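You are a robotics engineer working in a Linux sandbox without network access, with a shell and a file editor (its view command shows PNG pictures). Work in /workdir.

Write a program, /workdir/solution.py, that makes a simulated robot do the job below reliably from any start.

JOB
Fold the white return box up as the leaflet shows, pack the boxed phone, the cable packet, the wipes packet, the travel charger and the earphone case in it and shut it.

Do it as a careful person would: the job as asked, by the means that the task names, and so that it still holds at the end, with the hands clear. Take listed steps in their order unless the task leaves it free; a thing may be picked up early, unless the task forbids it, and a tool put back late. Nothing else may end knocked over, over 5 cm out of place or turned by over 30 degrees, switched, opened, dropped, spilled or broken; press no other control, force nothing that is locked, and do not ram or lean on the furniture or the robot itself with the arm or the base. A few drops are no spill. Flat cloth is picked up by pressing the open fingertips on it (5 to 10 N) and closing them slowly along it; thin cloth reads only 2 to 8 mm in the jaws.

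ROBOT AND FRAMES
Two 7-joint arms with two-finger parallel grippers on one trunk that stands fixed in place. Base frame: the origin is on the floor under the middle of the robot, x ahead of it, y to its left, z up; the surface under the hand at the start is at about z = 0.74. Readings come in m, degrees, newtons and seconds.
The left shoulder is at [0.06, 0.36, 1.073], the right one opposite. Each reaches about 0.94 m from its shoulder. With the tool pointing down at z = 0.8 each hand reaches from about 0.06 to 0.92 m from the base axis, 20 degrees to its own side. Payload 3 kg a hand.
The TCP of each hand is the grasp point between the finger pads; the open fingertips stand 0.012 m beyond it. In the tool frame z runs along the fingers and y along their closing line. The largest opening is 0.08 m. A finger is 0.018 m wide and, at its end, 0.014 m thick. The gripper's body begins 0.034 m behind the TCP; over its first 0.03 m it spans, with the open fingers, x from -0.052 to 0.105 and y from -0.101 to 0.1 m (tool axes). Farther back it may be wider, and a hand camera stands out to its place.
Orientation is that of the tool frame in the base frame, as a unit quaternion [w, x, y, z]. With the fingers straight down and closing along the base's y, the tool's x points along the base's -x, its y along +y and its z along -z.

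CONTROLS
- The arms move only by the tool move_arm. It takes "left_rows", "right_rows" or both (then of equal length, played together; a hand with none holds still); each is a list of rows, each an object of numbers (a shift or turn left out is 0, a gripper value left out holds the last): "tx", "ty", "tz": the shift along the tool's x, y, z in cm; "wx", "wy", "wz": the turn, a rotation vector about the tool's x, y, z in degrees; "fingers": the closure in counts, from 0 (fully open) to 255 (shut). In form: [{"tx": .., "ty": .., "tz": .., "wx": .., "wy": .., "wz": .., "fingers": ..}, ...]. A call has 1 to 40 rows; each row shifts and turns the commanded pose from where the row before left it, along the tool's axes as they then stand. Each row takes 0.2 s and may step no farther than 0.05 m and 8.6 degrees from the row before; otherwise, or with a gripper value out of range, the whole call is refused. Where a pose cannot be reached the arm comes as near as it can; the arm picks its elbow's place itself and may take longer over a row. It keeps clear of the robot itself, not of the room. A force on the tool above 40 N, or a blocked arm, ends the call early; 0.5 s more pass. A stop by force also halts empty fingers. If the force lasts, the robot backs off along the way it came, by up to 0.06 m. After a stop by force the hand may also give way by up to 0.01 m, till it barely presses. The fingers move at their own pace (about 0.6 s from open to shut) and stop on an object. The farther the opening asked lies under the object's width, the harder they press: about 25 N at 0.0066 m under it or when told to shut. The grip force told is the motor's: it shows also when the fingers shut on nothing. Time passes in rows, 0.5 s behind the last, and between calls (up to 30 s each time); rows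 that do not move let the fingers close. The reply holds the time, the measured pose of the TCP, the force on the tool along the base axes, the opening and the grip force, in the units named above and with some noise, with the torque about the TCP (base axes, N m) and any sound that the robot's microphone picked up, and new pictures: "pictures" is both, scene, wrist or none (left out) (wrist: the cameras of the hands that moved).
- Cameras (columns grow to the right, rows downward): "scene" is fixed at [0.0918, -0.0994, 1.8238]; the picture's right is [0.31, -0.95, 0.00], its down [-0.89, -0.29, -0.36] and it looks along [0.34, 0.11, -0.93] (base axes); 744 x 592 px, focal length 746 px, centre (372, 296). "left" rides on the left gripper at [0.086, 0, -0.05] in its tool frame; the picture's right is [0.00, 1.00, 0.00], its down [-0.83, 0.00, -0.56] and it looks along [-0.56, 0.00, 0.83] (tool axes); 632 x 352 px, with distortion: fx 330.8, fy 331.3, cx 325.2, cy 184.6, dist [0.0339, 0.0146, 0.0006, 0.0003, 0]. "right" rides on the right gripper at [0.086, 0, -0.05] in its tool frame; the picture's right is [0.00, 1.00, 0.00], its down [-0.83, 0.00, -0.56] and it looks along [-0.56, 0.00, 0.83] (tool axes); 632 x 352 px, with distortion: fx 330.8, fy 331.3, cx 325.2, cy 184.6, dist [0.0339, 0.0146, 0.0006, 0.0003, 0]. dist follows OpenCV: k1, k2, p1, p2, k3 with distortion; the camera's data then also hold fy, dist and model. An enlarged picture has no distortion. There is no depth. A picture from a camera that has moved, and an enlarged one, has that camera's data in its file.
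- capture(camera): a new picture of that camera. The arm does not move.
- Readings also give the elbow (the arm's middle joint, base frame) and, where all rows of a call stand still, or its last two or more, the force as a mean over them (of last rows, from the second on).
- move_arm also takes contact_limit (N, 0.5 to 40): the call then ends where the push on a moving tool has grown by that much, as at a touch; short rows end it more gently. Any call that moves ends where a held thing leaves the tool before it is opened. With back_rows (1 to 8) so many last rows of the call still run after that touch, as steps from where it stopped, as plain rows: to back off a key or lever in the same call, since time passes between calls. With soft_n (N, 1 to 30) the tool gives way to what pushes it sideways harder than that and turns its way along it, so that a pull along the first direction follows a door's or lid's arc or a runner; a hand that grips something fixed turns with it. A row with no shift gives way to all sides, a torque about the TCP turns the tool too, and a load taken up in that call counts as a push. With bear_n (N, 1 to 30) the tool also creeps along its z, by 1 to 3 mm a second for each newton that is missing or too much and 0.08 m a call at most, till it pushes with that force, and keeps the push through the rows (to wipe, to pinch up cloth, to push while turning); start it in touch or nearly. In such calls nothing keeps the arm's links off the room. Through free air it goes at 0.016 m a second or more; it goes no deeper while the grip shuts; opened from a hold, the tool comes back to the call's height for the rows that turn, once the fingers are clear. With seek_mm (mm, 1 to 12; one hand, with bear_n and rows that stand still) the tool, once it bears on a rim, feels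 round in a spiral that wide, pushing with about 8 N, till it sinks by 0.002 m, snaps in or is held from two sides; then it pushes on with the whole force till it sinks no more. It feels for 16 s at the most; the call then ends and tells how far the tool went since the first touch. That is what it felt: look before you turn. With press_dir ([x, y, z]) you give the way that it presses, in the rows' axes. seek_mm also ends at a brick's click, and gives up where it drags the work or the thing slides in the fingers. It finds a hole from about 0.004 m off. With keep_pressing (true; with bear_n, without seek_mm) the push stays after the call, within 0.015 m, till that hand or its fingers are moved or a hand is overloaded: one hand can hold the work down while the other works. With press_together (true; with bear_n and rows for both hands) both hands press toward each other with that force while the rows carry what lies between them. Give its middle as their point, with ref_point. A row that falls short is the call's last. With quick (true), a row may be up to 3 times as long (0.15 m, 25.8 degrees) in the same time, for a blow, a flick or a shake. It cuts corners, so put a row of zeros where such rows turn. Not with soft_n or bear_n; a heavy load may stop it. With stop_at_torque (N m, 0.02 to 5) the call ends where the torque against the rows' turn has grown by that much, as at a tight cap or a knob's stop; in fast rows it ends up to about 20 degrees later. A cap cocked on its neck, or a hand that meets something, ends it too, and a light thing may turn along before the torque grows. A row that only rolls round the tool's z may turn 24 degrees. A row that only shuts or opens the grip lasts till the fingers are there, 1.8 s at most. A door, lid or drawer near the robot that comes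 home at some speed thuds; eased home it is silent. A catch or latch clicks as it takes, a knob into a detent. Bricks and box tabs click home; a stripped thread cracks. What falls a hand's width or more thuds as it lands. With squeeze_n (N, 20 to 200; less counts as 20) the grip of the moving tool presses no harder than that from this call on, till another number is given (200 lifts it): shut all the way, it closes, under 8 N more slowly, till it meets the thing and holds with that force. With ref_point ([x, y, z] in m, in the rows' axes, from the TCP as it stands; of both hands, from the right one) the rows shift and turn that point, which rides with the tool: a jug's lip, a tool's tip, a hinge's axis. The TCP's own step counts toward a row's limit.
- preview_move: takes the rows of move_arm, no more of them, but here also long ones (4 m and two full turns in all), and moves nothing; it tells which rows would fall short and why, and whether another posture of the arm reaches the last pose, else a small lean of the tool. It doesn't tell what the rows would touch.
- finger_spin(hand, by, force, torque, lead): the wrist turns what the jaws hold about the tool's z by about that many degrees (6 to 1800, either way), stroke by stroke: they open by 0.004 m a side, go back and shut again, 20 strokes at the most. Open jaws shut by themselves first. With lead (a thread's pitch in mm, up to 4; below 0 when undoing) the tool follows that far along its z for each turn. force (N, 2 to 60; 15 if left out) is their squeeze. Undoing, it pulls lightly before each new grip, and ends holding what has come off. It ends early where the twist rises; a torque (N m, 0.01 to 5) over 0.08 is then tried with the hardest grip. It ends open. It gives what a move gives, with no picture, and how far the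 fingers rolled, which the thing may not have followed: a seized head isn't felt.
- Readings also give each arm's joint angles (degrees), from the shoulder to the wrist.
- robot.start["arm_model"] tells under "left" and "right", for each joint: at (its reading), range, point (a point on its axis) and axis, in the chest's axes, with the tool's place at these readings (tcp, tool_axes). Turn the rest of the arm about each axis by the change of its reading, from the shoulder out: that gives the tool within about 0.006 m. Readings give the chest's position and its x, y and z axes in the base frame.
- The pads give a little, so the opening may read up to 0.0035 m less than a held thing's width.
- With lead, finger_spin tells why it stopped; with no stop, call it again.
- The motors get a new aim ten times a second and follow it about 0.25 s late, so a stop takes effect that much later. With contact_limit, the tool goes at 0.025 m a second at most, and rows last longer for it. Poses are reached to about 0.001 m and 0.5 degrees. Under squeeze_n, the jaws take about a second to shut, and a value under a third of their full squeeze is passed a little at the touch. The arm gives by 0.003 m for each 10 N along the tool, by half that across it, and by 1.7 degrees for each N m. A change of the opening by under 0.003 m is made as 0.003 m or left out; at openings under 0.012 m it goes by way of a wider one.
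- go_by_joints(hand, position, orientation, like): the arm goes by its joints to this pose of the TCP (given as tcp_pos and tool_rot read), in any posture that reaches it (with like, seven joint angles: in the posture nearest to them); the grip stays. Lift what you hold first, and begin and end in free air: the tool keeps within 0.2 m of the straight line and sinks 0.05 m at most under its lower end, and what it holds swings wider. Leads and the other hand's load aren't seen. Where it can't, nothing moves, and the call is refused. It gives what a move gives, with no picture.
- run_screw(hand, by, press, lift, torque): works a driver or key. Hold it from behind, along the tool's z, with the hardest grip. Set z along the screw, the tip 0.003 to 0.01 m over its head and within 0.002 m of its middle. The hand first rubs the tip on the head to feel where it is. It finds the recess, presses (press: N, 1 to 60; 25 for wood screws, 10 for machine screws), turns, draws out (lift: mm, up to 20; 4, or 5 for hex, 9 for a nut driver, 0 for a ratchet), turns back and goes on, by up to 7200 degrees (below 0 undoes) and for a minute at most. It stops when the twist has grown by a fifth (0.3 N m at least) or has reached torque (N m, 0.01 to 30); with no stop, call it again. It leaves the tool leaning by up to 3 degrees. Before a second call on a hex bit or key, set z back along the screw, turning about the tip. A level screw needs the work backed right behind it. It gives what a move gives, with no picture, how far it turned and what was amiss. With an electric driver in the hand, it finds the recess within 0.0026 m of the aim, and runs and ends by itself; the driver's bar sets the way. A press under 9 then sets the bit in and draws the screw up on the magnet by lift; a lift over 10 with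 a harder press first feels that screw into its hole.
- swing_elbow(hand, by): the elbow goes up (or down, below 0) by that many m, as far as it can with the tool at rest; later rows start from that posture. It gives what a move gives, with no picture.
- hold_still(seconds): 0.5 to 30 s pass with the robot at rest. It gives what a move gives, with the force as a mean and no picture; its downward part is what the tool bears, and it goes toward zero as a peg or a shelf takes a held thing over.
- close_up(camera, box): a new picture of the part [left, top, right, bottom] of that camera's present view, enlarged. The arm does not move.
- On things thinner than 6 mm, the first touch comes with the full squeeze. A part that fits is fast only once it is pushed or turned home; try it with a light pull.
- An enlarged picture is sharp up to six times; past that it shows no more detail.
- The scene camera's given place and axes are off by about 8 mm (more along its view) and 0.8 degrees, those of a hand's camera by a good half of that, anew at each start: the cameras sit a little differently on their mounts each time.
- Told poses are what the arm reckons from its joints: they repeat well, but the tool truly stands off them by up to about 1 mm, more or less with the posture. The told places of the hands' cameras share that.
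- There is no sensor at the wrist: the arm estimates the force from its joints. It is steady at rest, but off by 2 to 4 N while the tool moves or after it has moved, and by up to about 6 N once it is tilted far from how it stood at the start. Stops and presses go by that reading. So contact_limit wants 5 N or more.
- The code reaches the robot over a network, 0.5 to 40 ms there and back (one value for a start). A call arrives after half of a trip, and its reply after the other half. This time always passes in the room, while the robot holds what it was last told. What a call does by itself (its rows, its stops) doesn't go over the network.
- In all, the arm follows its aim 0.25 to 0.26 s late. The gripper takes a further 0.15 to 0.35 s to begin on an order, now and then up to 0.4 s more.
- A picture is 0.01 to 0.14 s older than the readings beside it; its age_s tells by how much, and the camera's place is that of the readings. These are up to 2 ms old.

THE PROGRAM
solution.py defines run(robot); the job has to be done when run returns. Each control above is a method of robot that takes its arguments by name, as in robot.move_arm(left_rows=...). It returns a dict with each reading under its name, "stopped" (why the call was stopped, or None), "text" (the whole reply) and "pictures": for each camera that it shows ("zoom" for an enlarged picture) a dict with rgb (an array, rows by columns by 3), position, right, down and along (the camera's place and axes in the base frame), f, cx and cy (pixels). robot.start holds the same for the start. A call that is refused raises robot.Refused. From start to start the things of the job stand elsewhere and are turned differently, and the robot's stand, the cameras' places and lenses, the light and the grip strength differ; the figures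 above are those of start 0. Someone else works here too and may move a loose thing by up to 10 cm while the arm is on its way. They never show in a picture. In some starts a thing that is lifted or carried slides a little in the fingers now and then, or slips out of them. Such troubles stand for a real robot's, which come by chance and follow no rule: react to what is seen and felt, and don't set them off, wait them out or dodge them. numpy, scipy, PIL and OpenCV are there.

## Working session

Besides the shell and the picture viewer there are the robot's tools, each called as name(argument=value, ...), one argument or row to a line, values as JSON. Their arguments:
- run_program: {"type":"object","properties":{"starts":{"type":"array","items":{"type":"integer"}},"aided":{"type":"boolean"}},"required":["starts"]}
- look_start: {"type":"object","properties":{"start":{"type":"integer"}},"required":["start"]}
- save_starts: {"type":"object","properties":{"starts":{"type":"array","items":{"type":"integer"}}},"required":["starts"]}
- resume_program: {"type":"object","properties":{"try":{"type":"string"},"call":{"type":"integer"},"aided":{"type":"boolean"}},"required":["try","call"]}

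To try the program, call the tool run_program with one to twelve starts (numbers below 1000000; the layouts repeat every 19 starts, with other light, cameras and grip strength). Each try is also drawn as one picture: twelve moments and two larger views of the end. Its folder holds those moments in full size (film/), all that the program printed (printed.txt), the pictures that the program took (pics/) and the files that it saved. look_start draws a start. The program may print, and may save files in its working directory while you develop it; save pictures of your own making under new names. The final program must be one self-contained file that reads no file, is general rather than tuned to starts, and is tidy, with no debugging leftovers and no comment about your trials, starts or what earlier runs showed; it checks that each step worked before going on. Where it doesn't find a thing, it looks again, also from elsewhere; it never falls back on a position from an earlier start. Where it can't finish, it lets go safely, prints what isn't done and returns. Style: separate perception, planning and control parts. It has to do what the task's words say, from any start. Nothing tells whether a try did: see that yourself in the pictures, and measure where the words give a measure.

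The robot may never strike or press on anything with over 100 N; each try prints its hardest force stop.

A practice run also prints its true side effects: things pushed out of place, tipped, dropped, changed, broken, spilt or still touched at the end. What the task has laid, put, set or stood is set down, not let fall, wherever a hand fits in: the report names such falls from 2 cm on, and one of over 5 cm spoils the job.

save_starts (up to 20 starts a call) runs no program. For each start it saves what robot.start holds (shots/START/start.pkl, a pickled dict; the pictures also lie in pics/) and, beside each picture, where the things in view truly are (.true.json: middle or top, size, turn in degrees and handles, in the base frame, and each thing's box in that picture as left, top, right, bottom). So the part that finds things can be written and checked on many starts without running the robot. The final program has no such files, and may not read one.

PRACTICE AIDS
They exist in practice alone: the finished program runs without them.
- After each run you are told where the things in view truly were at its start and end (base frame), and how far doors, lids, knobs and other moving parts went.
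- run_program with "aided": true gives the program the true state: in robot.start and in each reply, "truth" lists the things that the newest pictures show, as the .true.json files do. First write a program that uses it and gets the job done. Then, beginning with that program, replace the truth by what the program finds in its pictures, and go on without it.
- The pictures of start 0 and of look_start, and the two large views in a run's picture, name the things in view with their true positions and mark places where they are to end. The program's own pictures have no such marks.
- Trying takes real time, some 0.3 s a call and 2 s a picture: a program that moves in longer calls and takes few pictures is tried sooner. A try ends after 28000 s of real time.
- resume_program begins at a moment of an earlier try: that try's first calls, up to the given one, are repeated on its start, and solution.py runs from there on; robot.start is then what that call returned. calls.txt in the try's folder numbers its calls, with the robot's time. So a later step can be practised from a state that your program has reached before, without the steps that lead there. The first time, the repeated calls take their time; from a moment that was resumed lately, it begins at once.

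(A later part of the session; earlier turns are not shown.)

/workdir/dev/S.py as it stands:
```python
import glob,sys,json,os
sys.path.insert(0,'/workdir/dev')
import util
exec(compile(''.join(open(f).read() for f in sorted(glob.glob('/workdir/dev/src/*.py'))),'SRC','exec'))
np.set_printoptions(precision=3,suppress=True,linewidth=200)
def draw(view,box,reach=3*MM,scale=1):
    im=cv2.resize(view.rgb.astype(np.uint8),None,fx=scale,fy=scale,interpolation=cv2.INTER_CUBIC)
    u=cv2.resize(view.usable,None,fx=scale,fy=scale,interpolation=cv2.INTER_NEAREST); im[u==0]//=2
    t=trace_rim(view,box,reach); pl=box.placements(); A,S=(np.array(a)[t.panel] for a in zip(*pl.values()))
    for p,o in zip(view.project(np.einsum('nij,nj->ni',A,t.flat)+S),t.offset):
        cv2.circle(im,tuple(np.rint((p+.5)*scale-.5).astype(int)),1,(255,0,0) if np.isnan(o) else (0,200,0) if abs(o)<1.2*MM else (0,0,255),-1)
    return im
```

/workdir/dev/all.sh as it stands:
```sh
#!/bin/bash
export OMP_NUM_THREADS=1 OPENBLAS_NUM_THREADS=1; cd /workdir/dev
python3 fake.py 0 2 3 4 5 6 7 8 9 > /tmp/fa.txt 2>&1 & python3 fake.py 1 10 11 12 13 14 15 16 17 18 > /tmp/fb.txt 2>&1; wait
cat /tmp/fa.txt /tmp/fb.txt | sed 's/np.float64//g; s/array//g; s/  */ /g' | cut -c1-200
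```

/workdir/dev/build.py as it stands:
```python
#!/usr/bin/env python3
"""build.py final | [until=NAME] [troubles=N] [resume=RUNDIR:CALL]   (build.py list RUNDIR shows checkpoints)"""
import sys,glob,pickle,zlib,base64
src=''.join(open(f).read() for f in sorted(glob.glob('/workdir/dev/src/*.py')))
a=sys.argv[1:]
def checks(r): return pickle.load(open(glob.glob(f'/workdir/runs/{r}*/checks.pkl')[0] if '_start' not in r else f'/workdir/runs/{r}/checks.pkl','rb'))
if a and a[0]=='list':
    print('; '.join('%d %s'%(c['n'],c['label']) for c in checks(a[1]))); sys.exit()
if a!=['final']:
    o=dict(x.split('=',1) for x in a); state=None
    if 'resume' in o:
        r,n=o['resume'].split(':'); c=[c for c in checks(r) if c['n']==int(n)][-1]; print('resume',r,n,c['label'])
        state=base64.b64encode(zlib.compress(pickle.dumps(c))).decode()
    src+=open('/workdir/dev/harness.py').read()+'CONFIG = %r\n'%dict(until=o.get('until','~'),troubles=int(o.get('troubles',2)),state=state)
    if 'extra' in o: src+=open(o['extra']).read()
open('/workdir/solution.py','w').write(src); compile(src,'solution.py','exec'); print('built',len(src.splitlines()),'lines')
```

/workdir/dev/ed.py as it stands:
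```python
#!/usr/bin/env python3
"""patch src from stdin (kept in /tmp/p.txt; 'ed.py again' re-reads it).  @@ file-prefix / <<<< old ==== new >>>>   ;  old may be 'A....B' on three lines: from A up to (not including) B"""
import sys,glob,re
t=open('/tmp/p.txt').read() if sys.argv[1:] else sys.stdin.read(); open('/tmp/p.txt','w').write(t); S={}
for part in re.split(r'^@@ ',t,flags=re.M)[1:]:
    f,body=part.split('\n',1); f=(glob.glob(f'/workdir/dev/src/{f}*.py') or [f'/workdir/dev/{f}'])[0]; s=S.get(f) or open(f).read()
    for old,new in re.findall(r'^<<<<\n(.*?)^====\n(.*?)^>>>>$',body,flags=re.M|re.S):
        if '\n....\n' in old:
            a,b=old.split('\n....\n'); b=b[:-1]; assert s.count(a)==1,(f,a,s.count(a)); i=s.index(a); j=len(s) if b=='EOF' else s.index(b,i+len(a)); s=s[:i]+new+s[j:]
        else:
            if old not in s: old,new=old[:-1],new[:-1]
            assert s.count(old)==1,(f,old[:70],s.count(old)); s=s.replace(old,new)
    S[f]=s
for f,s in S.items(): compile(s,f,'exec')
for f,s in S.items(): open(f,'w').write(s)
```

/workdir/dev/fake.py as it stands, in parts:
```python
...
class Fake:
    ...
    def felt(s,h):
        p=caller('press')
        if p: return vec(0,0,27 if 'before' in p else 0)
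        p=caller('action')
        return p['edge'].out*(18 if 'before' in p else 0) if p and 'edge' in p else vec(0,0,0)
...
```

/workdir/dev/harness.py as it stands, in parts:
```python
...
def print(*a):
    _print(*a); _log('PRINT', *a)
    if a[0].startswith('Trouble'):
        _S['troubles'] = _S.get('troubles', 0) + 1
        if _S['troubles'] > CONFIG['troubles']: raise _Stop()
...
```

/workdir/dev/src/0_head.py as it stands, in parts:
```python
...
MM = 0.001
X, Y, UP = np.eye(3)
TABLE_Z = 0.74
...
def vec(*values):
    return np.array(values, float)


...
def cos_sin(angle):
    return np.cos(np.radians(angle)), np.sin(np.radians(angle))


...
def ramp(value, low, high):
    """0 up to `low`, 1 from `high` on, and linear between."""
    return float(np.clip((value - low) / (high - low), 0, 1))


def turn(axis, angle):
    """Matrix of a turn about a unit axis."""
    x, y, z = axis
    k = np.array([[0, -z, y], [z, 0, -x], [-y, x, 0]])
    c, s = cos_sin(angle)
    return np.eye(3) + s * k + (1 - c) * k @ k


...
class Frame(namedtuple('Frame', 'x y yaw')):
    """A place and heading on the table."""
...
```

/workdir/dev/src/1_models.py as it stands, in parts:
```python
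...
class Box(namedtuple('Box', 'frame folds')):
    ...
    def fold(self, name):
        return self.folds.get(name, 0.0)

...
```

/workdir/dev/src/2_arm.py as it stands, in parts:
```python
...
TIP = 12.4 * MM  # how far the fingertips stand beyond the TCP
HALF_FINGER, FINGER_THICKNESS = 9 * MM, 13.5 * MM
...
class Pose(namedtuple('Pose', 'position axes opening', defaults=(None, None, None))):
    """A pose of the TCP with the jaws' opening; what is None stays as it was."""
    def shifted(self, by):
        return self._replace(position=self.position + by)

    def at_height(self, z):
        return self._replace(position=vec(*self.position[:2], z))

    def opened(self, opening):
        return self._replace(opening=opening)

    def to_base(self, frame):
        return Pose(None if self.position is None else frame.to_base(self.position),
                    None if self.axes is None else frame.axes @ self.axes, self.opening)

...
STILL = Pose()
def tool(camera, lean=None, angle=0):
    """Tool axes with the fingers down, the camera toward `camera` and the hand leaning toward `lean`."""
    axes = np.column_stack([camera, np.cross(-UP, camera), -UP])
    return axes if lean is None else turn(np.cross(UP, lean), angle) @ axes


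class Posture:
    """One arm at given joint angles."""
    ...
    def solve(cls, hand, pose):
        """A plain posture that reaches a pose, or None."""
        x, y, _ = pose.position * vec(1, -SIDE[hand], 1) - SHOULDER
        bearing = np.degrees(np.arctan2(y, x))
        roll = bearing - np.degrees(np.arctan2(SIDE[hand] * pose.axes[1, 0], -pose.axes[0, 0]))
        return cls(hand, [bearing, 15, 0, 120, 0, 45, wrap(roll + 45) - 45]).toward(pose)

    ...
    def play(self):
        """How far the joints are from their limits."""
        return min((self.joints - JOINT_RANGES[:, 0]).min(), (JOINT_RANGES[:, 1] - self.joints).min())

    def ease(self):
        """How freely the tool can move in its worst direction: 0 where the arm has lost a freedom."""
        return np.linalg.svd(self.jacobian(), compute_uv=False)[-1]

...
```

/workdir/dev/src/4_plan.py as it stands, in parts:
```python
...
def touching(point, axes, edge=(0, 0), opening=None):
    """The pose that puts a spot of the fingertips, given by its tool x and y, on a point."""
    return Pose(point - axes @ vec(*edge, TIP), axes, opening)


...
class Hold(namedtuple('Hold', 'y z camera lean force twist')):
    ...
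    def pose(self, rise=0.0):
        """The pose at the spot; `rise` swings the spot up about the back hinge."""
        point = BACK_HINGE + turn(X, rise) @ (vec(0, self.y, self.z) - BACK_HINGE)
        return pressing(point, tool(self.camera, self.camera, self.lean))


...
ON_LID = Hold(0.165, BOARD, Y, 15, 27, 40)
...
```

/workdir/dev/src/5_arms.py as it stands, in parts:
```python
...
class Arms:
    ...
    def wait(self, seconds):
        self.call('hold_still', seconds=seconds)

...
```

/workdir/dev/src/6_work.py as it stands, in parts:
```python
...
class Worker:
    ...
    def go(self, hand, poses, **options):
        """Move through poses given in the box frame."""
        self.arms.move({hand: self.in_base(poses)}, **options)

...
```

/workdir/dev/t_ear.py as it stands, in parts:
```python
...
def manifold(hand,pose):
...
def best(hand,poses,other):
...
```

```bash
cd /workdir/dev; cat > t_ear2.py <<'E'
from t_ear import *
def paths(k,end,ylean,fade,xlean=11,start=-15):
    opening, height, wall = 0.054, 0.02, 0.1025
    def contact(angle):
        c, s = cos_sin(angle)
        arm = 0.051 - 0.007 * ramp(angle, 0, 100)
        return wall - arm * s + 1.5 * MM * c, 0.078 + arm * c + 1.5 * MM * s + HALF_FINGER
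    def push(angle):
        x, y = contact(angle)
        axes = turn(np.cross(UP,-end*Y),ylean*(1-ramp(angle,*fade)))@tool(end * Y, k * X, xlean * (1 - ramp(angle, 60, 100)))
        point = vec(k * (x + FINGER_THICKNESS * (1 - ramp(angle, 80, 100))), end * y, height)
        width = opening - 0.034 * (1 - ramp(angle, 0, 50))
        return touching(point, axes, (0, -np.sign(axes[0, 1] * k) * width / 2), width)
    x, y = contact(153)
    last = Pose(vec(k * (x + wall + MM) / 2, end * y, height + TIP), tool(end * Y), opening)
    first = push(start).shifted(k * X * 0.008)
    return [first.at_height(0.085), first] + [push(angle) for angle in np.linspace(start + 10, 115, 11)] + [last]
for x in(.42,.46,.5,.53):
    fr=Frame(x,.035,180); other=Posture.solve('right',ON_LID.pose().to_base(fr))
    for yl,fade in((0,(0,1)),(12,(60,100)),(12,(0,40)),(12,(10,60))):
        way=[p.to_base(fr) for p in paths(1,-1,yl,fade)]
        print(x,yl,fade,best('left',[way[0].at_height(TABLE_Z+.11)]+way,other),'| low',best('left',way,other))
fr=Frame(.5,.035,180); way=[p.to_base(fr) for p in paths(1,-1,0,(0,1))]
for p in way[:9]:
    M=manifold('left',p); print(p.position.round(3),' '.join('%.0f:%.0f/%.0f'%(P.twist,P.ease()*1000,P.play()) for P in sorted(M,key=lambda P:P.twist)[::2]))
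print([P.joints.round() for P in sorted(manifold('left',way[1]),key=lambda P:P.twist)[::3]])
E
python3 t_ear2.py
```

```text
0.42 0 (0, 1) -23.9 e0.012 p-4 t 11 | low -14.0 e0.025 p 3 t -1
0.42 12 (60, 100)  -6.0 e0.046 p 5 t-53 | low  -5.6 e0.046 p 6 t-55
0.42 12 (0, 40) -11.6 e0.031 p 5 t-65 | low  -8.7 e0.039 p 4 t 30
0.42 12 (10, 60) -11.4 e0.032 p 5 t-65 | low  -8.7 e0.039 p 4 t 30
0.46 0 (0, 1) -13.7 e0.026 p 5 t-70 | low -13.6 e0.026 p 7 t -3
0.46 12 (60, 100)  -2.8 e0.053 p 7 t  8 | low  -2.8 e0.053 p 9 t 13
0.46 12 (0, 40)  -6.3 e0.044 p 6 t 29 | low  -6.7 e0.043 p 9 t 34
0.46 12 (10, 60)  -6.3 e0.044 p 6 t 29 | low  -6.7 e0.043 p 9 t 27
0.5 0 (0, 1) -13.5 e0.026 p 9 t-52 | low  -4.2 e0.050 p 7 t 77
0.5 12 (60, 100)  -0.7 e0.058 p12 t 13 | low  -0.8 e0.058 p14 t 10
0.5 12 (0, 40)  -4.6 e0.049 p12 t 34 | low  -3.2 e0.052 p 7 t-77
0.5 12 (10, 60)  -4.1 e0.050 p12 t 34 | low  -3.2 e0.052 p 7 t-77
0.53 0 (0, 1) -12.9 e0.028 p11 t 15 | low   3.1 e0.068 p10 t 74
0.53 12 (60, 100)   1.0 e0.062 p16 t 17 | low   3.9 e0.075 p11 t-73
0.53 12 (0, 40)  -2.5 e0.054 p16 t-54 | low   4.5 e0.072 p11 t-73
0.53 12 (10, 60)  -2.1 e0.055 p16 t-54 | low   4.3 e0.074 p11 t-73
[0.349 0.171 0.825] -73:18/6 -72:18/6 -71:18/6 -68:20/8 -64:18/7 -62:19/7 -61:19/8 -58:25/9 -46:28/10 -33:28/11 -19:27/11 -5:27/11 9:27/12 23:26/12 36:27/12 50:27/13 63:30/13 74:40/10 79:62/5 81:131/3 82:136/2 82:136/2 83:126/1
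[0.349 0.171 0.77 ] -63:42/3 -56:30/12 -51:35/16 -46:46/13 -40:57/11 -34:62/10 -27:62/9 -19:57/9 -10:50/10 -2:41/11 6:33/13 14:26/15 23:23/15 34:27/10 45:39/4
[0.366 0.173 0.77 ] -61:37/5 -53:21/14 -47:26/18 -43:38/16 -38:50/14 -33:59/12 -27:62/11 -19:59/11 -12:51/12 -4:42/13 3:33/14 9:24/17 16:18/18 26:18/14 37:29/9 49:44/1
[0.374 0.172 0.77 ] -63:45/0 -55:24/11 -47:15/18 -43:25/20 -39:38/17 -35:50/15 -30:59/13 -24:62/12 -17:58/12 -10:50/13 -3:40/14 3:30/16 8:21/19 14:13/19 24:15/15 36:27/9 47:43/1
[0.38  0.169 0.769] -60:38/4 -51:17/14 -42:6/20 -40:19/22 -38:32/19 -35:45/17 -31:56/15 -25:62/14 -19:60/13 -12:53/14 -6:43/15 -0:33/17 4:23/19 8:13/22 12:5/20 24:14/15 36:28/9 47:44/1
[0.385 0.165 0.768] -43:48/26 -35:26/21 -35:33/20 -34:39/19 -32:9/25 -31:52/17 -27:11/27 -24:26/27 -20:62/15 -18:20/27 -14:56/15 -11:52/15 -9:47/16 -6:42/16 -3:36/17 -0:8/25 0:26/20 2:11/24 6:35/27 20:45/26 33:56/26 45:69/26 56:86/25
[0.389 0.158 0.767] -52:65/27 -41:47/27 -32:33/21 -32:40/20 -30:46/19 -29:16/25 -27:57/17 -25:15/26 -22:63/16 -19:18/27 -17:20/27 -12:23/27 -11:15/26 -7:41/18 -6:27/27 -3:30/20 -2:25/21 1:32/27 14:41/27 28:52/27 40:65/27 52:80/26 61:100/23
[0.393 0.15  0.767] -57:81/27 -49:60/28 -38:42/28 -29:33/22 -28:27/23 -27:52/19 -26:29/28 -23:61/17 -21:63/17 -19:63/17 -17:60/17 -14:20/27 -12:51/18 -10:19/26 -7:21/24 -6:25/23 -6:28/28 8:37/28 21:47/28 34:59/28 46:73/28 56:91/27 64:112/20
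[0.397 0.141 0.768] -67:120/17 -61:97/23 -54:75/29 -44:56/29 -33:42/28 -23:33/26 -19:51/20 -18:56/20 -17:59/19 -16:60/19 -15:59/19 -13:32/24 -13:52/20 -12:47/20 -10:31/25 1:34/27 13:41/28 26:51/28 38:63/29 50:79/29 59:99/25 66:121/18 70:142/14
[array([ 90.,  41., -63., 155., -78., -30.,  26.]), array([ 79.,  29., -53., 158., -69., -18.,  11.]), array([ 73.,  24., -46., 163., -50., -15.,  -8.]), array([ 69.,  21., -37., 165., -29., -13., -27.]), array([ 63.,  19., -27., 167.,  -8., -13., -44.]), array([ 56.,  19., -14., 167.,  13., -13., -60.]), array([ 47.,  19.,  -2., 165.,  33., -14., -77.]), array([ 39.,  20.,  10., 162.,  52., -15., -94.]), array([  27.,   22.,   23.,  158.,   69.,  -18., -111.]), array([  10.,   28.,   39.,  156.,   77.,  -26., -122.])]
```

```bash
cd /workdir/dev; python3 ed.py <<'E'
@@ 4
<<<<
        axes = tool(end * Y, k * X, 11 * (1 - ramp(angle, 60, 100)))
====
        axes = turn(end * X, 12 * (1 - ramp(angle, 0, 40))) @ tool(end * Y, k * X, 11 * (1 - ramp(angle, 60, 100)))
>>>>
E
python3 - <<'E'
from S import *
print(turn(np.cross(UP,Y),12)@vec(0,0,1), turn(-X,12)@vec(0,0,1))
E
./all.sh
```

```text
[0.    0.208 0.978] [0.    0.208 0.978]
START 0 [ 0.286 -0.57 0.47 ] [0.67 0.06 0. ] box [0.46 0.03] 163.0 work [ 0.418 0.035 180. ]
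 park wipes packet right [ 0.6 -0.19 23. ] -> [ 0.65 -0.24 23. ] lean 0
 park cable packet right [ 0.34 0.26 105. ] -> [ 0.54 0.33 90. ] lean 30
 61 place_blank>shift_blank>retire>travel>fly {'right wall': -0.025}
 62 place_blank>shift_blank>retire>travel>get_ready>swing {'right wall': -0.025}
 73 place_blank>shift_blank>slide {'left play': 1.752}
 74 place_blank>shift_blank>watch>approach>travel>fly {'left play': 1.715}
 slow lay the flat box between the hands 24
 tight -9 left fold_sides>lift>action>approach>travel>fly
 94 fold_sides>lift>action>approach>travel>fly {'left play': 3.609}
 tight -30 left fold_sides>lift>action>look>watch>approach>travel>fly
 FAILED fold the sides up ('Trouble folding the side: the left arm has no room there.', 'fold_sides>lift') 
 end t=148 calls=101 pics=25 cpu=27
START 2 [ 0.386 -0.582 0.526] [0.84 0.03 7. ] box [ 0.57 -0.01] 4.0 work [ 0.572 -0.035 0. ]
 park wipes packet right [ 0.61 -0.27 -14. ] -> [ 0.61 -0.3 -14. ] lean 0
 end t=747 calls=469 pics=74 cpu=13
START 3 [ 0.402 -0.594 0.41 ] [0.88 0.01 2. ] box [0.66 0.03] -175.0 work [ 0.588 0.035 -180. ]
 park travel charger right [ 0.5 -0.3 -125. ] -> [ 0.48 -0.36 -125. ] lean 0
 park cable packet left [ 0.44 0.12 137. ] -> [ 0.6 0.32 137. ] lean 0
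 end t=726 calls=469 pics=76 cpu=18
START 4 [ 0.322 -0.57 0.448] [ 0.72 0.08 -6. ] box [ 0.53 -0.01] -171.0 work [ 0.454 0.035 -180. ]
 park earphone case right [ 0.42 -0.36 107. ] -> [ 0.43 -0.41 107. ] lean 15
 park boxed phone left [ 0.47 0.27 -12. ] -> [0.47 0.31 0. ] lean 0
 tight -5 left fold_sides>lift>action>approach>travel>fly
 tight -25 left fold_sides>lift>action>look>watch>approach>travel>fly
 FAILED fold the sides up ('Trouble folding the side: the left arm has no room there.', 'fold_sides>lift') 
 end t=147 calls=102 pics=25 cpu=9
START 5 [ 0.458 -0.602 0.522] [ 0.95 -0.07 2. ] box [ 0.61 -0.05] 20.0 work [ 0.59 -0.035 0. ]
 FAILED pack the cable packet ('Trouble packing the cable packet: there is no way to move the cable packet.', 'pack') 
 end t=565 calls=367 pics=62 cpu=14
START 6 [ 0.394 -0.59 0.346] [ 0.84 -0.05 -8. ] box [ 0.57 -0.01] -168.0 work [ 0.58 0.035 -180. ]
 park boxed phone left [ 0.65 0.32 -126. ] -> [ 0.78 0.29 -180. ] lean 0
 end t=729 calls=463 pics=74 cpu=15
START 7 [ 0.386 -0.682 0.426] [ 0.84 -0.01 -5. ] box [ 0.62 -0.1 ] 163.0 work [ 0.572 0.035 180. ]
 park cable packet left [ 0.71 0.26 173. ] -> [ 0.66 0.3 173. ] lean 0
 park boxed phone left [ 0.52 0.27 -48. ] -> [0.51 0.3 0. ] lean 0
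 end t=768 calls=482 pics=76 cpu=16
START 8 [ 0.278 -0.57 0.498] [ 0.76 -0.09 -1. ] box [ 0.5 -0.01] 177.0 work [ 0.521 0.035 180. ]
 park cable packet right [ 0.37 0.25 -161. ] -> [ 0.43 0.3 -180. ] lean 0
 park earphone case right [ 0.36 -0.4 -89. ] -> [ 0.47 -0.38 -89. ] lean 15
 slow pack the earphone case 13
 end t=733 calls=473 pics=76 cpu=41
START 9 [ 0.278 -0.67 0.45 ] [ 0.75 -0.15 4. ] box [ 0.5 -0.01] -157.0 work [ 0.503 0.035 -180. ]
 park cable packet left [ 0.72 0.13 174. ] -> [ 0.65 0.29 174. ] lean 0
 tight -4 left fold_ears>action>approach>travel>fly
 tight -5 right fold_lid_rims>lift>action>approach>travel>fly
 tight -5 right fold_lid_rims>lift>action>approach>travel
 park travel charger right [ 0.36 -0.34 20. ] -> [ 0.43 -0.43 20. ] lean 15
 end t=772 calls=486 pics=76 cpu=20
START 1 [ 0.33 -0.68 0.454] [ 0.8 -0.05 0. ] box [ 0.53 -0.16] -173.0 work [ 0.531 0.035 -180. ]
 park cable packet left [ 0.66 0.11 -147. ] -> [ 0.48 0.29 -180. ] lean 0
 park boxed phone left [ 0.62 0.26 107. ] -> [ 0.62 0.35 107. ] lean 0
 park earphone case right [ 0.86 -0.41 65. ] -> [ 0.66 -0.41 65. ] lean 15
 tight -30 right pack>action>park><genexpr>>move_thing>travel>fly
 FAILED pack the travel charger ('Trouble packing the travel charger: the right arm has no room there.', 'pack') 
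 end t=629 calls=406 pics=65 cpu=18
START 10 [ 0.386 -0.582 0.526] [0.85 0.01 0. ] box [0.55 0. ] 167.0 work [ 0.572 0.035 180. ]
 park travel charger right [ 0.76 -0.11 34. ] -> [ 0.78 -0.26 34. ] lean 0
 end t=760 calls=471 pics=74 cpu=15
START 11 [ 0.438 -0.686 0.422] [ 0.88 -0.18 -3. ] box [ 0.62 -0.08] -176.0 work [ 0.609 0.035 -180. ]
 park cable packet left [ 0.65 0.29 -129. ] -> [ 0.65 0.33 -129. ] lean 0
 park boxed phone left [ 0.53 0.26 130. ] -> [ 0.77 0.33 90. ] lean 0
 tight -19 right fold_ears>action>approach>travel>fly
 FAILED fold the back ears in ('Trouble folding the ear: the right arm has no room there.', 'fold_ears') 
 end t=375 calls=248 pics=43 cpu=10
START 12 [ 0.282 -0.57 0.394] [ 0.74 -0.13 -8. ] box [ 0.52 -0.16] 159.0 work [ 0.507 0.035 180. ]
 park cable packet left [ 0.63 0.16 -21. ] -> [ 0.66 0.28 -21. ] lean 0
 tight -6 left k>shift_blank>make_room>park><genexpr>>move_thing>travel>fly
 tight -6 left blank>shift_blank>make_room>park><genexpr>>move_thing>travel
 park boxed phone left [ 0.39 0.22 -41. ] -> [0.78 0.18 0. ] lean 0
 FAILED lay the flat box between the hands ('Trouble moving the flat box: the hands have no room to move the box.', 'place_blank') 
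 end t=82 calls=61 pics=19 cpu=11
START 13 [ 0.338 -0.682 0.426] [ 0.77 -0.03 -7. ] box [ 0.56 -0.04] 166.0 work [ 0.521 0.035 180. ]
 park cable packet left [ 0.64 0.2 -168. ] -> [ 0.64 0.3 -168. ] lean 0
 end t=726 calls=461 pics=74 cpu=16
START 14 [ 0.298 -0.57 0.494] [ 0.75 -0.04 -4. ] box [ 0.55 -0.05] 170.0 work [ 0.502 0.035 180. ]
 park cable packet left [ 0.58 0.28 -122. ] -> [ 0.58 0.33 -122. ] lean 0
 tight -5 right fold_lid_rims>lift>action>approach>travel>fly
 tight -5 right fold_lid_rims>lift>action>approach>travel
 park wipes packet right [ 0.39 -0.41 -21. ] -> [ 0.48 -0.38 -21. ] lean 15
 park boxed phone left [0.41 0.35 2. ] -> [0.45 0.31 2. ] lean 15
 end t=758 calls=492 pics=78 cpu=24
START 15 [ 0.334 -0.57 0.478] [ 0.74 0.04 -11. ] box [ 0.5 -0.05] 148.0 work [ 0.466 0.035 180. ]
 park boxed phone left [ 0.42 0.32 82. ] -> [ 0.48 0.34 90. ] lean 15
 66 place_blank>shift_blank>slide {'left play': -19.962}
 67 place_blank>shift_blank>watch>approach>travel>fly>get_ready>swing {'left play': -19.962}
 68 place_blank>shift_blank>watch>approach>travel>fly>get_ready>swing {'left play': -8.749}
 69 place_blank>shift_blank>watch>approach>travel>fly>get_ready>swing {'left play': -16.684}
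 70 place_blank>shift_blank>watch>approach>travel>fly {'left play': -17.909}
 71 place_blank>shift_blank>watch>approach>travel>get_ready>swing {'left play': -16.733}
 72 place_blank>shift_blank>watch>approach>travel>get_ready>swing {'left play': -9.472}
 73 place_blank>shift_blank>watch>approach>travel>get_ready>swing {'left play': -3.11}
 74 place_blank>shift_blank>watch>approach>travel>get_ready>swing {'left play': 0.765}
 tight -4 left fold_sides>lift>action>approach>travel>fly
 tight -6 left fold_ears>action>approach>travel>fly
 tight -6 left fold_ears>action>approach>travel
 tight -10 right fold_lid_rims>lift>action>approach>travel>fly
 tight -10 right fold_lid_rims>lift>action>approach>travel
 tight -9 right fold_lid_rims>bend>action>approach>travel>fly
 tight -9 right fold_lid_rims>bend>action>approach>travel
 tight -5 right pack>action>move_thing>travel>fly
 tight -5 right pack>action>move_thing>travel
 end t=787 calls=484 pics=74 cpu=19
START 16 [ 0.394 -0.646 0.478] [ 0.85 -0.03 -8. ] box [ 0.66 -0.03] 167.0 work [ 0.58 0.035 180. ]
 tight -30 right k>shift_blank>make_room>park><genexpr>>move_thing>travel>fly
 FAILED lay the flat box between the hands ('Trouble making room: the right arm has no room there.', 'place_blank>shift_blank>make_room') 
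 end t=46 calls=33 pics=16 cpu=3
START 17 [ 0.374 -0.638 0.482] [ 0.77 -0.15 -4. ] box [0.54 0. ] -176.0 work [ 0.506 0.035 -180. ]
 park boxed phone left [0.68 0.25 8. ] -> [0.66 0.3 0. ] lean 0
 tight -5 right fold_lid_rims>lift>action>approach>travel>fly
 tight -5 right fold_lid_rims>lift>action>approach>travel
 park wipes packet right [ 0.83 -0.43 16. ] -> [ 0.66 -0.43 16. ] lean 0
 end t=764 calls=482 pics=76 cpu=17
START 18 [ 0.45 -0.646 0.382] [ 0.9 -0.14 0. ] box [ 0.61 -0.04] 168.0 work [ 0.582 0.035 180. ]
 park boxed phone left [ 0.65 0.28 -143. ] -> [ 0.65 0.31 -180. ] lean 0
 park travel charger right [ 0.85 -0.16 -59. ] -> [ 0.66 -0.38 -59. ] lean 15
 FAILED pack the cable packet ('Trouble packing the cable packet: there is no way to move the cable packet.', 'pack') 
 end t=631 calls=409 pics=66 cpu=15
```

```bash
cd /workdir/runs; grep -n "lock_front" 051_start2/moves.txt | cut -d: -f2- | sed 's/fold_sides>//; s/lock_front_wall>//; s/ q\[[^]]*\]//g' | cut -c1-170 | tail -42
```

```text
214 t314.0 go_by_joints approach>travel>get_ready>swing r [-0.2 -195.5 158.4] F[0 1 1] w0.0  
215 t315.3 move_arm lock_front_wall r [-0.2 -194.9 62.7] F[0 0 1] w0.0  
216 t320.4 move_arm lock_front_wall r [1.4 -70.1 68.0] F[-3 -2 6] w41.9 stopped in row 23 (right hand): the force on the tool passed its limit at 48 N (the readings are f
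217 t321.1 move_arm let_go l [0.7 160.3 17.0] F[-4 0 2] w80.0  
218 t323.3 move_arm let_go>rise l [2.0 160.4 156.8] F[-2 -4 -0] w80.0  
219 t324.9 move_arm let_go r [1.5 -70.6 68.1] F[-1 -1 5] w53.8  
220 t326.2 move_arm let_go>rise r [1.9 -71.5 156.9] F[1 -1 1] w54.0  
221 t327.0 go_by_joints hold>watch>approach>travel>get_ready>swing r [1.1 -70.4 158.0] F[1 -1 1] w54.0  
222 t329.9 move_arm hold>watch>approach>travel r [-0.2 -129.6 160.0] F[-0 -0 1] w80.0  
223 t331.0 go_by_joints hold>watch>approach>travel>get_ready>swing r [0.1 -130.1 160.3] F[-0 -1 1] w80.0  
224 t332.6 go_by_joints hold>approach>travel>get_ready>swing l [0.6 160.9 157.8] F[-2 -2 -1] w80.0  
225 t333.3 move_arm hold>approach>travel l [0.2 159.4 158.0] F[-2 -2 -2] w80.0  
226 t333.3 capture hold>look>view>picture   
227 t335.0 move_arm hold>press l [-0.1 159.9 58.6] F[-1 -2 -3] w80.0  
228 t337.0 move_arm hold>press l [-0.1 159.0 22.1] F[-3 -2 -0] w80.0  
229 t337.8 move_arm hold>press l [0.0 159.1 17.7] F[-4 -4 -2] w80.0  
230 t338.7 move_arm hold>press l [0.3 159.3 16.8] F[-8 -2 11] w80.0  
231 t339.8 move_arm hold>press l [0.3 159.2 16.6] F[-9 -2 25] w80.0  
232 t339.8 capture hold>look>view>picture   
233 t341.1 move_arm approach>travel>rise r [-1.3 -133.7 161.6] F[-0 -1 1] w80.0  
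234 t344.8 move_arm approach>travel r [-0.1 -195.2 161.2] F[1 -0 -0] w0.0  
235 t345.9 go_by_joints approach>travel>get_ready>swing r [0.3 -194.6 160.8] F[1 -1 0] w0.0  
236 t347.2 move_arm lock_front_wall r [0.5 -194.8 61.9] F[-0 0 0] w0.0  
237 t353.8 move_arm lock_front_wall r [1.0 -69.1 44.2] F[-8 10 30] w31.9  
238 t357.3 hold_still wait l [0.1 159.3 16.6] F[-9 -3 24] w80.0 | r [1.1 -79.5 31.5] F[1 -4 8] w9.2  
239 t359.4 move_arm lock_front_wall r [1.5 -77.5 31.7] F[0 3 -0] w15.3  
240 t361.3 move_arm lock_front_wall r [0.9 -79.7 24.9] F[-0 -3 6] w9.4  
241 t362.4 move_arm lock_front_wall r [1.0 -79.8 24.6] F[-6 -6 20] w9.1  
242 t364.0 hold_still wait l [0.2 159.3 16.6] F[-8 -3 23] w80.0 | r [1.1 -79.7 24.5] F[-6 -5 20] w9.4  
243 t364.9 move_arm lock_front_wall r [1.2 -79.7 24.4] F[-9 -7 27] w9.4  
244 t366.4 hold_still wait l [0.2 159.3 16.6] F[-7 -3 23] w80.0 | r [1.4 -79.8 23.9] F[-9 -7 26] w9.4  
245 t367.1 move_arm lock_front_wall r [1.4 -79.8 23.7] F[-10 -7 28] w9.5  
246 t368.6 hold_still wait l [0.2 159.3 16.6] F[-7 -3 23] w80.0 | r [1.5 -79.8 23.6] F[-10 -7 28] w9.6  
247 t369.3 move_arm lock_front_wall r [1.5 -79.5 23.4] F[-12 -8 32] w10.0  
248 t370.9 hold_still wait l [0.3 159.4 16.7] F[-6 -3 22] w80.0 | r [1.7 -79.5 23.1] F[-11 -8 32] w10.0  
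249 t371.6 move_arm lock_front_wall r [1.7 -79.7 22.3] F[-9 -7 32] w10.0  
250 t373.1 hold_still wait l [0.3 159.4 16.7] F[-7 -3 23] w80.0 | r [1.8 -79.7 22.2] F[-8 -7 31] w10.0  heard: click, click
251 t375.4 move_arm lock_front_wall r [1.3 -80.0 22.7] F[0 -1 0] w39.5  
252 t376.8 move_arm look>watch>approach>travel>rise r [0.9 -80.1 117.6] F[-1 0 -2] w39.5  
253 t379.7 move_arm look>watch>approach>travel r [-0.2 -130.4 159.9] F[-0 0 1] w79.6  
254 t380.8 go_by_joints look>watch>approach>travel>get_ready>swing r [-0.1 -130.1 160.4] F[0 0 1] w79.6  
255 t380.8 capture look>view>picture   
```

```bash
cd /workdir/dev; python3 ed.py <<'E'
@@ 4
<<<<
def ear_paths(k, end, start=-15, top=153):
    """Fold an ear in with the inner finger while the outer one backs the side wall: way in, last pose, way out."""
====
def ear_paths(k, end, start, cramped, top=153):
    """Fold an ear in with the inner finger while the outer one backs the side wall: way in, last pose, way out.

    Close to the robot, where the arm is `cramped`, the hand leans over the box at first.
    """
>>>>
<<<<
        axes = turn(end * X, 12 * (1 - ramp(angle, 0, 40))) @ tool(end * Y, k * X, 11 * (1 - ramp(angle, 60, 100)))
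====
        axes = tool(end * Y, k * X, 11 * (1 - ramp(angle, 60, 100)))
        axes = turn(end * X, 12 * cramped * (1 - ramp(angle, 0, 40))) @ axes
>>>>
@@ 7
<<<<
            way_in, pinch, way_out = ear_paths(k, end, np.clip(self.box.fold(name) - 15, -15, 50))
====
            cramped = self.box.frame.to_base(k * 0.1 * X)[0] < 0.45
            way_in, pinch, way_out = ear_paths(k, end, np.clip(self.box.fold(name) - 15, -15, 50), cramped)
>>>>
<<<<
            for z in (16, 13, 11, 9, 8):
....
                    break
====
            aim = vec(0, -0.079, 0.016)
            for rock in (0, 0, 0, 0, 0, 0, -1, 1, -2, 2):
                self.go(hand, [Pose(aim + Y * rock * MM)], step=2 * MM)
                self.arms.wait(1)
                if self.arms.clicks >= clicks + 2:
                    break
                force = self.felt(hand)
                aim = aim + vec(force[0] / 6000, 0, -np.clip((35 - np.linalg.norm(force)) / 3000, 0, 3 * MM))
>>>>
E
python3 build.py troubles=4 && cat > /tmp/x.sh <<'E'
cd /workdir/dev; export OMP_NUM_THREADS=1 OPENBLAS_NUM_THREADS=1
python3 fake.py 11 13 > /tmp/fa.txt 2>&1 & python3 fake.py 9 17 > /tmp/fb.txt 2>&1; wait; cat /tmp/fa.txt /tmp/fb.txt | grep -v park | cut -c1-160
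E
bash /tmp/x.sh
```

```text
built 2149 lines
START 11 [ 0.438 -0.686  0.422] [ 0.88 -0.18 -3.  ] box [ 0.62 -0.08] -176.0 work [   0.609    0.035 -180.   ]
   tight -19 right fold_ears>action>approach>travel>fly
   FAILED fold the back ears in ('Trouble folding the ear: the right arm has no room there.', 'fold_ears') 
   end t=375 calls=248 pics=43 cpu=11
START 13 [ 0.338 -0.682  0.426] [ 0.77 -0.03 -7.  ] box [ 0.56 -0.04] 166.0 work [  0.521   0.035 180.   ]
   end t=726 calls=461 pics=74 cpu=16
START 9 [ 0.278 -0.67   0.45 ] [ 0.75 -0.15  4.  ] box [ 0.5  -0.01] -157.0 work [   0.503    0.035 -180.   ]
   tight -4 left fold_ears>action>approach>travel>fly
   tight -5 right fold_lid_rims>lift>action>approach>travel>fly
   tight -5 right fold_lid_rims>lift>action>approach>travel
   end t=772 calls=486 pics=76 cpu=22
START 17 [ 0.374 -0.638  0.482] [ 0.77 -0.15 -4.  ] box [0.54 0.  ] -176.0 work [   0.506    0.035 -180.   ]
   tight -5 right fold_lid_rims>lift>action>approach>travel>fly
   tight -5 right fold_lid_rims>lift>action>approach>travel
   end t=764 calls=482 pics=76 cpu=18Traceback (most recent call last):
  File "/workdir/dev/ed.py", line 14, in <module>
    for f,s in S.items(): compile(s,f,'exec')
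                          ~~~~~~~^^^^^^^^^^^^
  File "/workdir/dev/src/7_fold.py", line 120
    self.fold_until('front', 84, ON_LID, action)
               ^
IndentationError: unexpected indent
```

```bash
cd /workdir/dev; cat ed.py; sed -i 's/^                    break$/                    break/' /tmp/p.txt; grep -n "for z in (16" -A8 src/7_fold.py
```

```text
#!/usr/bin/env python3
"""patch src from stdin (kept in /tmp/p.txt; 'ed.py again' re-reads it).  @@ file-prefix / <<<< old ==== new >>>>   ;  old may be 'A....B' on three lines: from A up to (not including) B"""
import sys,glob,re
t=open('/tmp/p.txt').read() if sys.argv[1:] else sys.stdin.read(); open('/tmp/p.txt','w').write(t); S={}
for part in re.split(r'^@@ ',t,flags=re.M)[1:]:
    f,body=part.split('\n',1); f=(glob.glob(f'/workdir/dev/src/{f}*.py') or [f'/workdir/dev/{f}'])[0]; s=S.get(f) or open(f).read()
    for old,new in re.findall(r'^<<<<\n(.*?)^====\n(.*?)^>>>>$',body,flags=re.M|re.S):
        if '\n....\n' in old:
            a,b=old.split('\n....\n'); b=b[:-1]; assert s.count(a)==1,(f,a,s.count(a)); i=s.index(a); j=len(s) if b=='EOF' else s.index(b,i+len(a)); s=s[:i]+new+s[j:]
        else:
            if old not in s: old,new=old[:-1],new[:-1]
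            assert s.count(old)==1,(f,old[:70],s.count(old)); s=s.replace(old,new)
    S[f]=s
for f,s in S.items(): compile(s,f,'exec')
for f,s in S.items(): open(f,'w').write(s)
111:            for z in (16, 13, 11, 9, 8):
112-                self.go(hand, [Pose(vec(0, -0.079, z * MM))], step=2 * MM)
113-                self.arms.wait(1)
114-                if self.arms.clicks >= clicks + 2 or self.felt(hand)[2] > 33:
115-                    break
116-            self.go(hand, [STILL.opened(0.04), STILL, STILL])
117-            self.box = self.box.folded({'top': 82, 'inner': 98, ('side', 1): 88, ('side', -1): 88})
118-            self.look(hand, {'front': 90})
119-
```

```bash
cd /workdir/dev; python3 - <<'E'
t=open('/tmp/p.txt').read().replace("....\n                    break\n====","....\n            self.go(hand, [STILL.opened(0.04), STILL, STILL])\n====")
open('/tmp/p.txt','w').write(t)
E
python3 ed.py again && python3 build.py troubles=4 && bash /tmp/x.sh | grep -v tight
```

```text
built 2157 lines
START 11 [ 0.438 -0.686  0.422] [ 0.88 -0.18 -3.  ] box [ 0.62 -0.08] -176.0 work [   0.609    0.035 -180.   ]
   end t=774 calls=494 pics=76 cpu=18
START 13 [ 0.338 -0.682  0.426] [ 0.77 -0.03 -7.  ] box [ 0.56 -0.04] 166.0 work [  0.521   0.035 180.   ]
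   end t=746 calls=476 pics=74 cpu=16
START 9 [ 0.278 -0.67   0.45 ] [ 0.75 -0.15  4.  ] box [ 0.5  -0.01] -157.0 work [   0.503    0.035 -180.   ]
   end t=781 calls=495 pics=76 cpu=22
START 17 [ 0.374 -0.638  0.482] [ 0.77 -0.15 -4.  ] box [0.54 0.  ] -176.0 work [   0.506    0.035 -180.   ]
   end t=780 calls=495 pics=76 cpu=17
```

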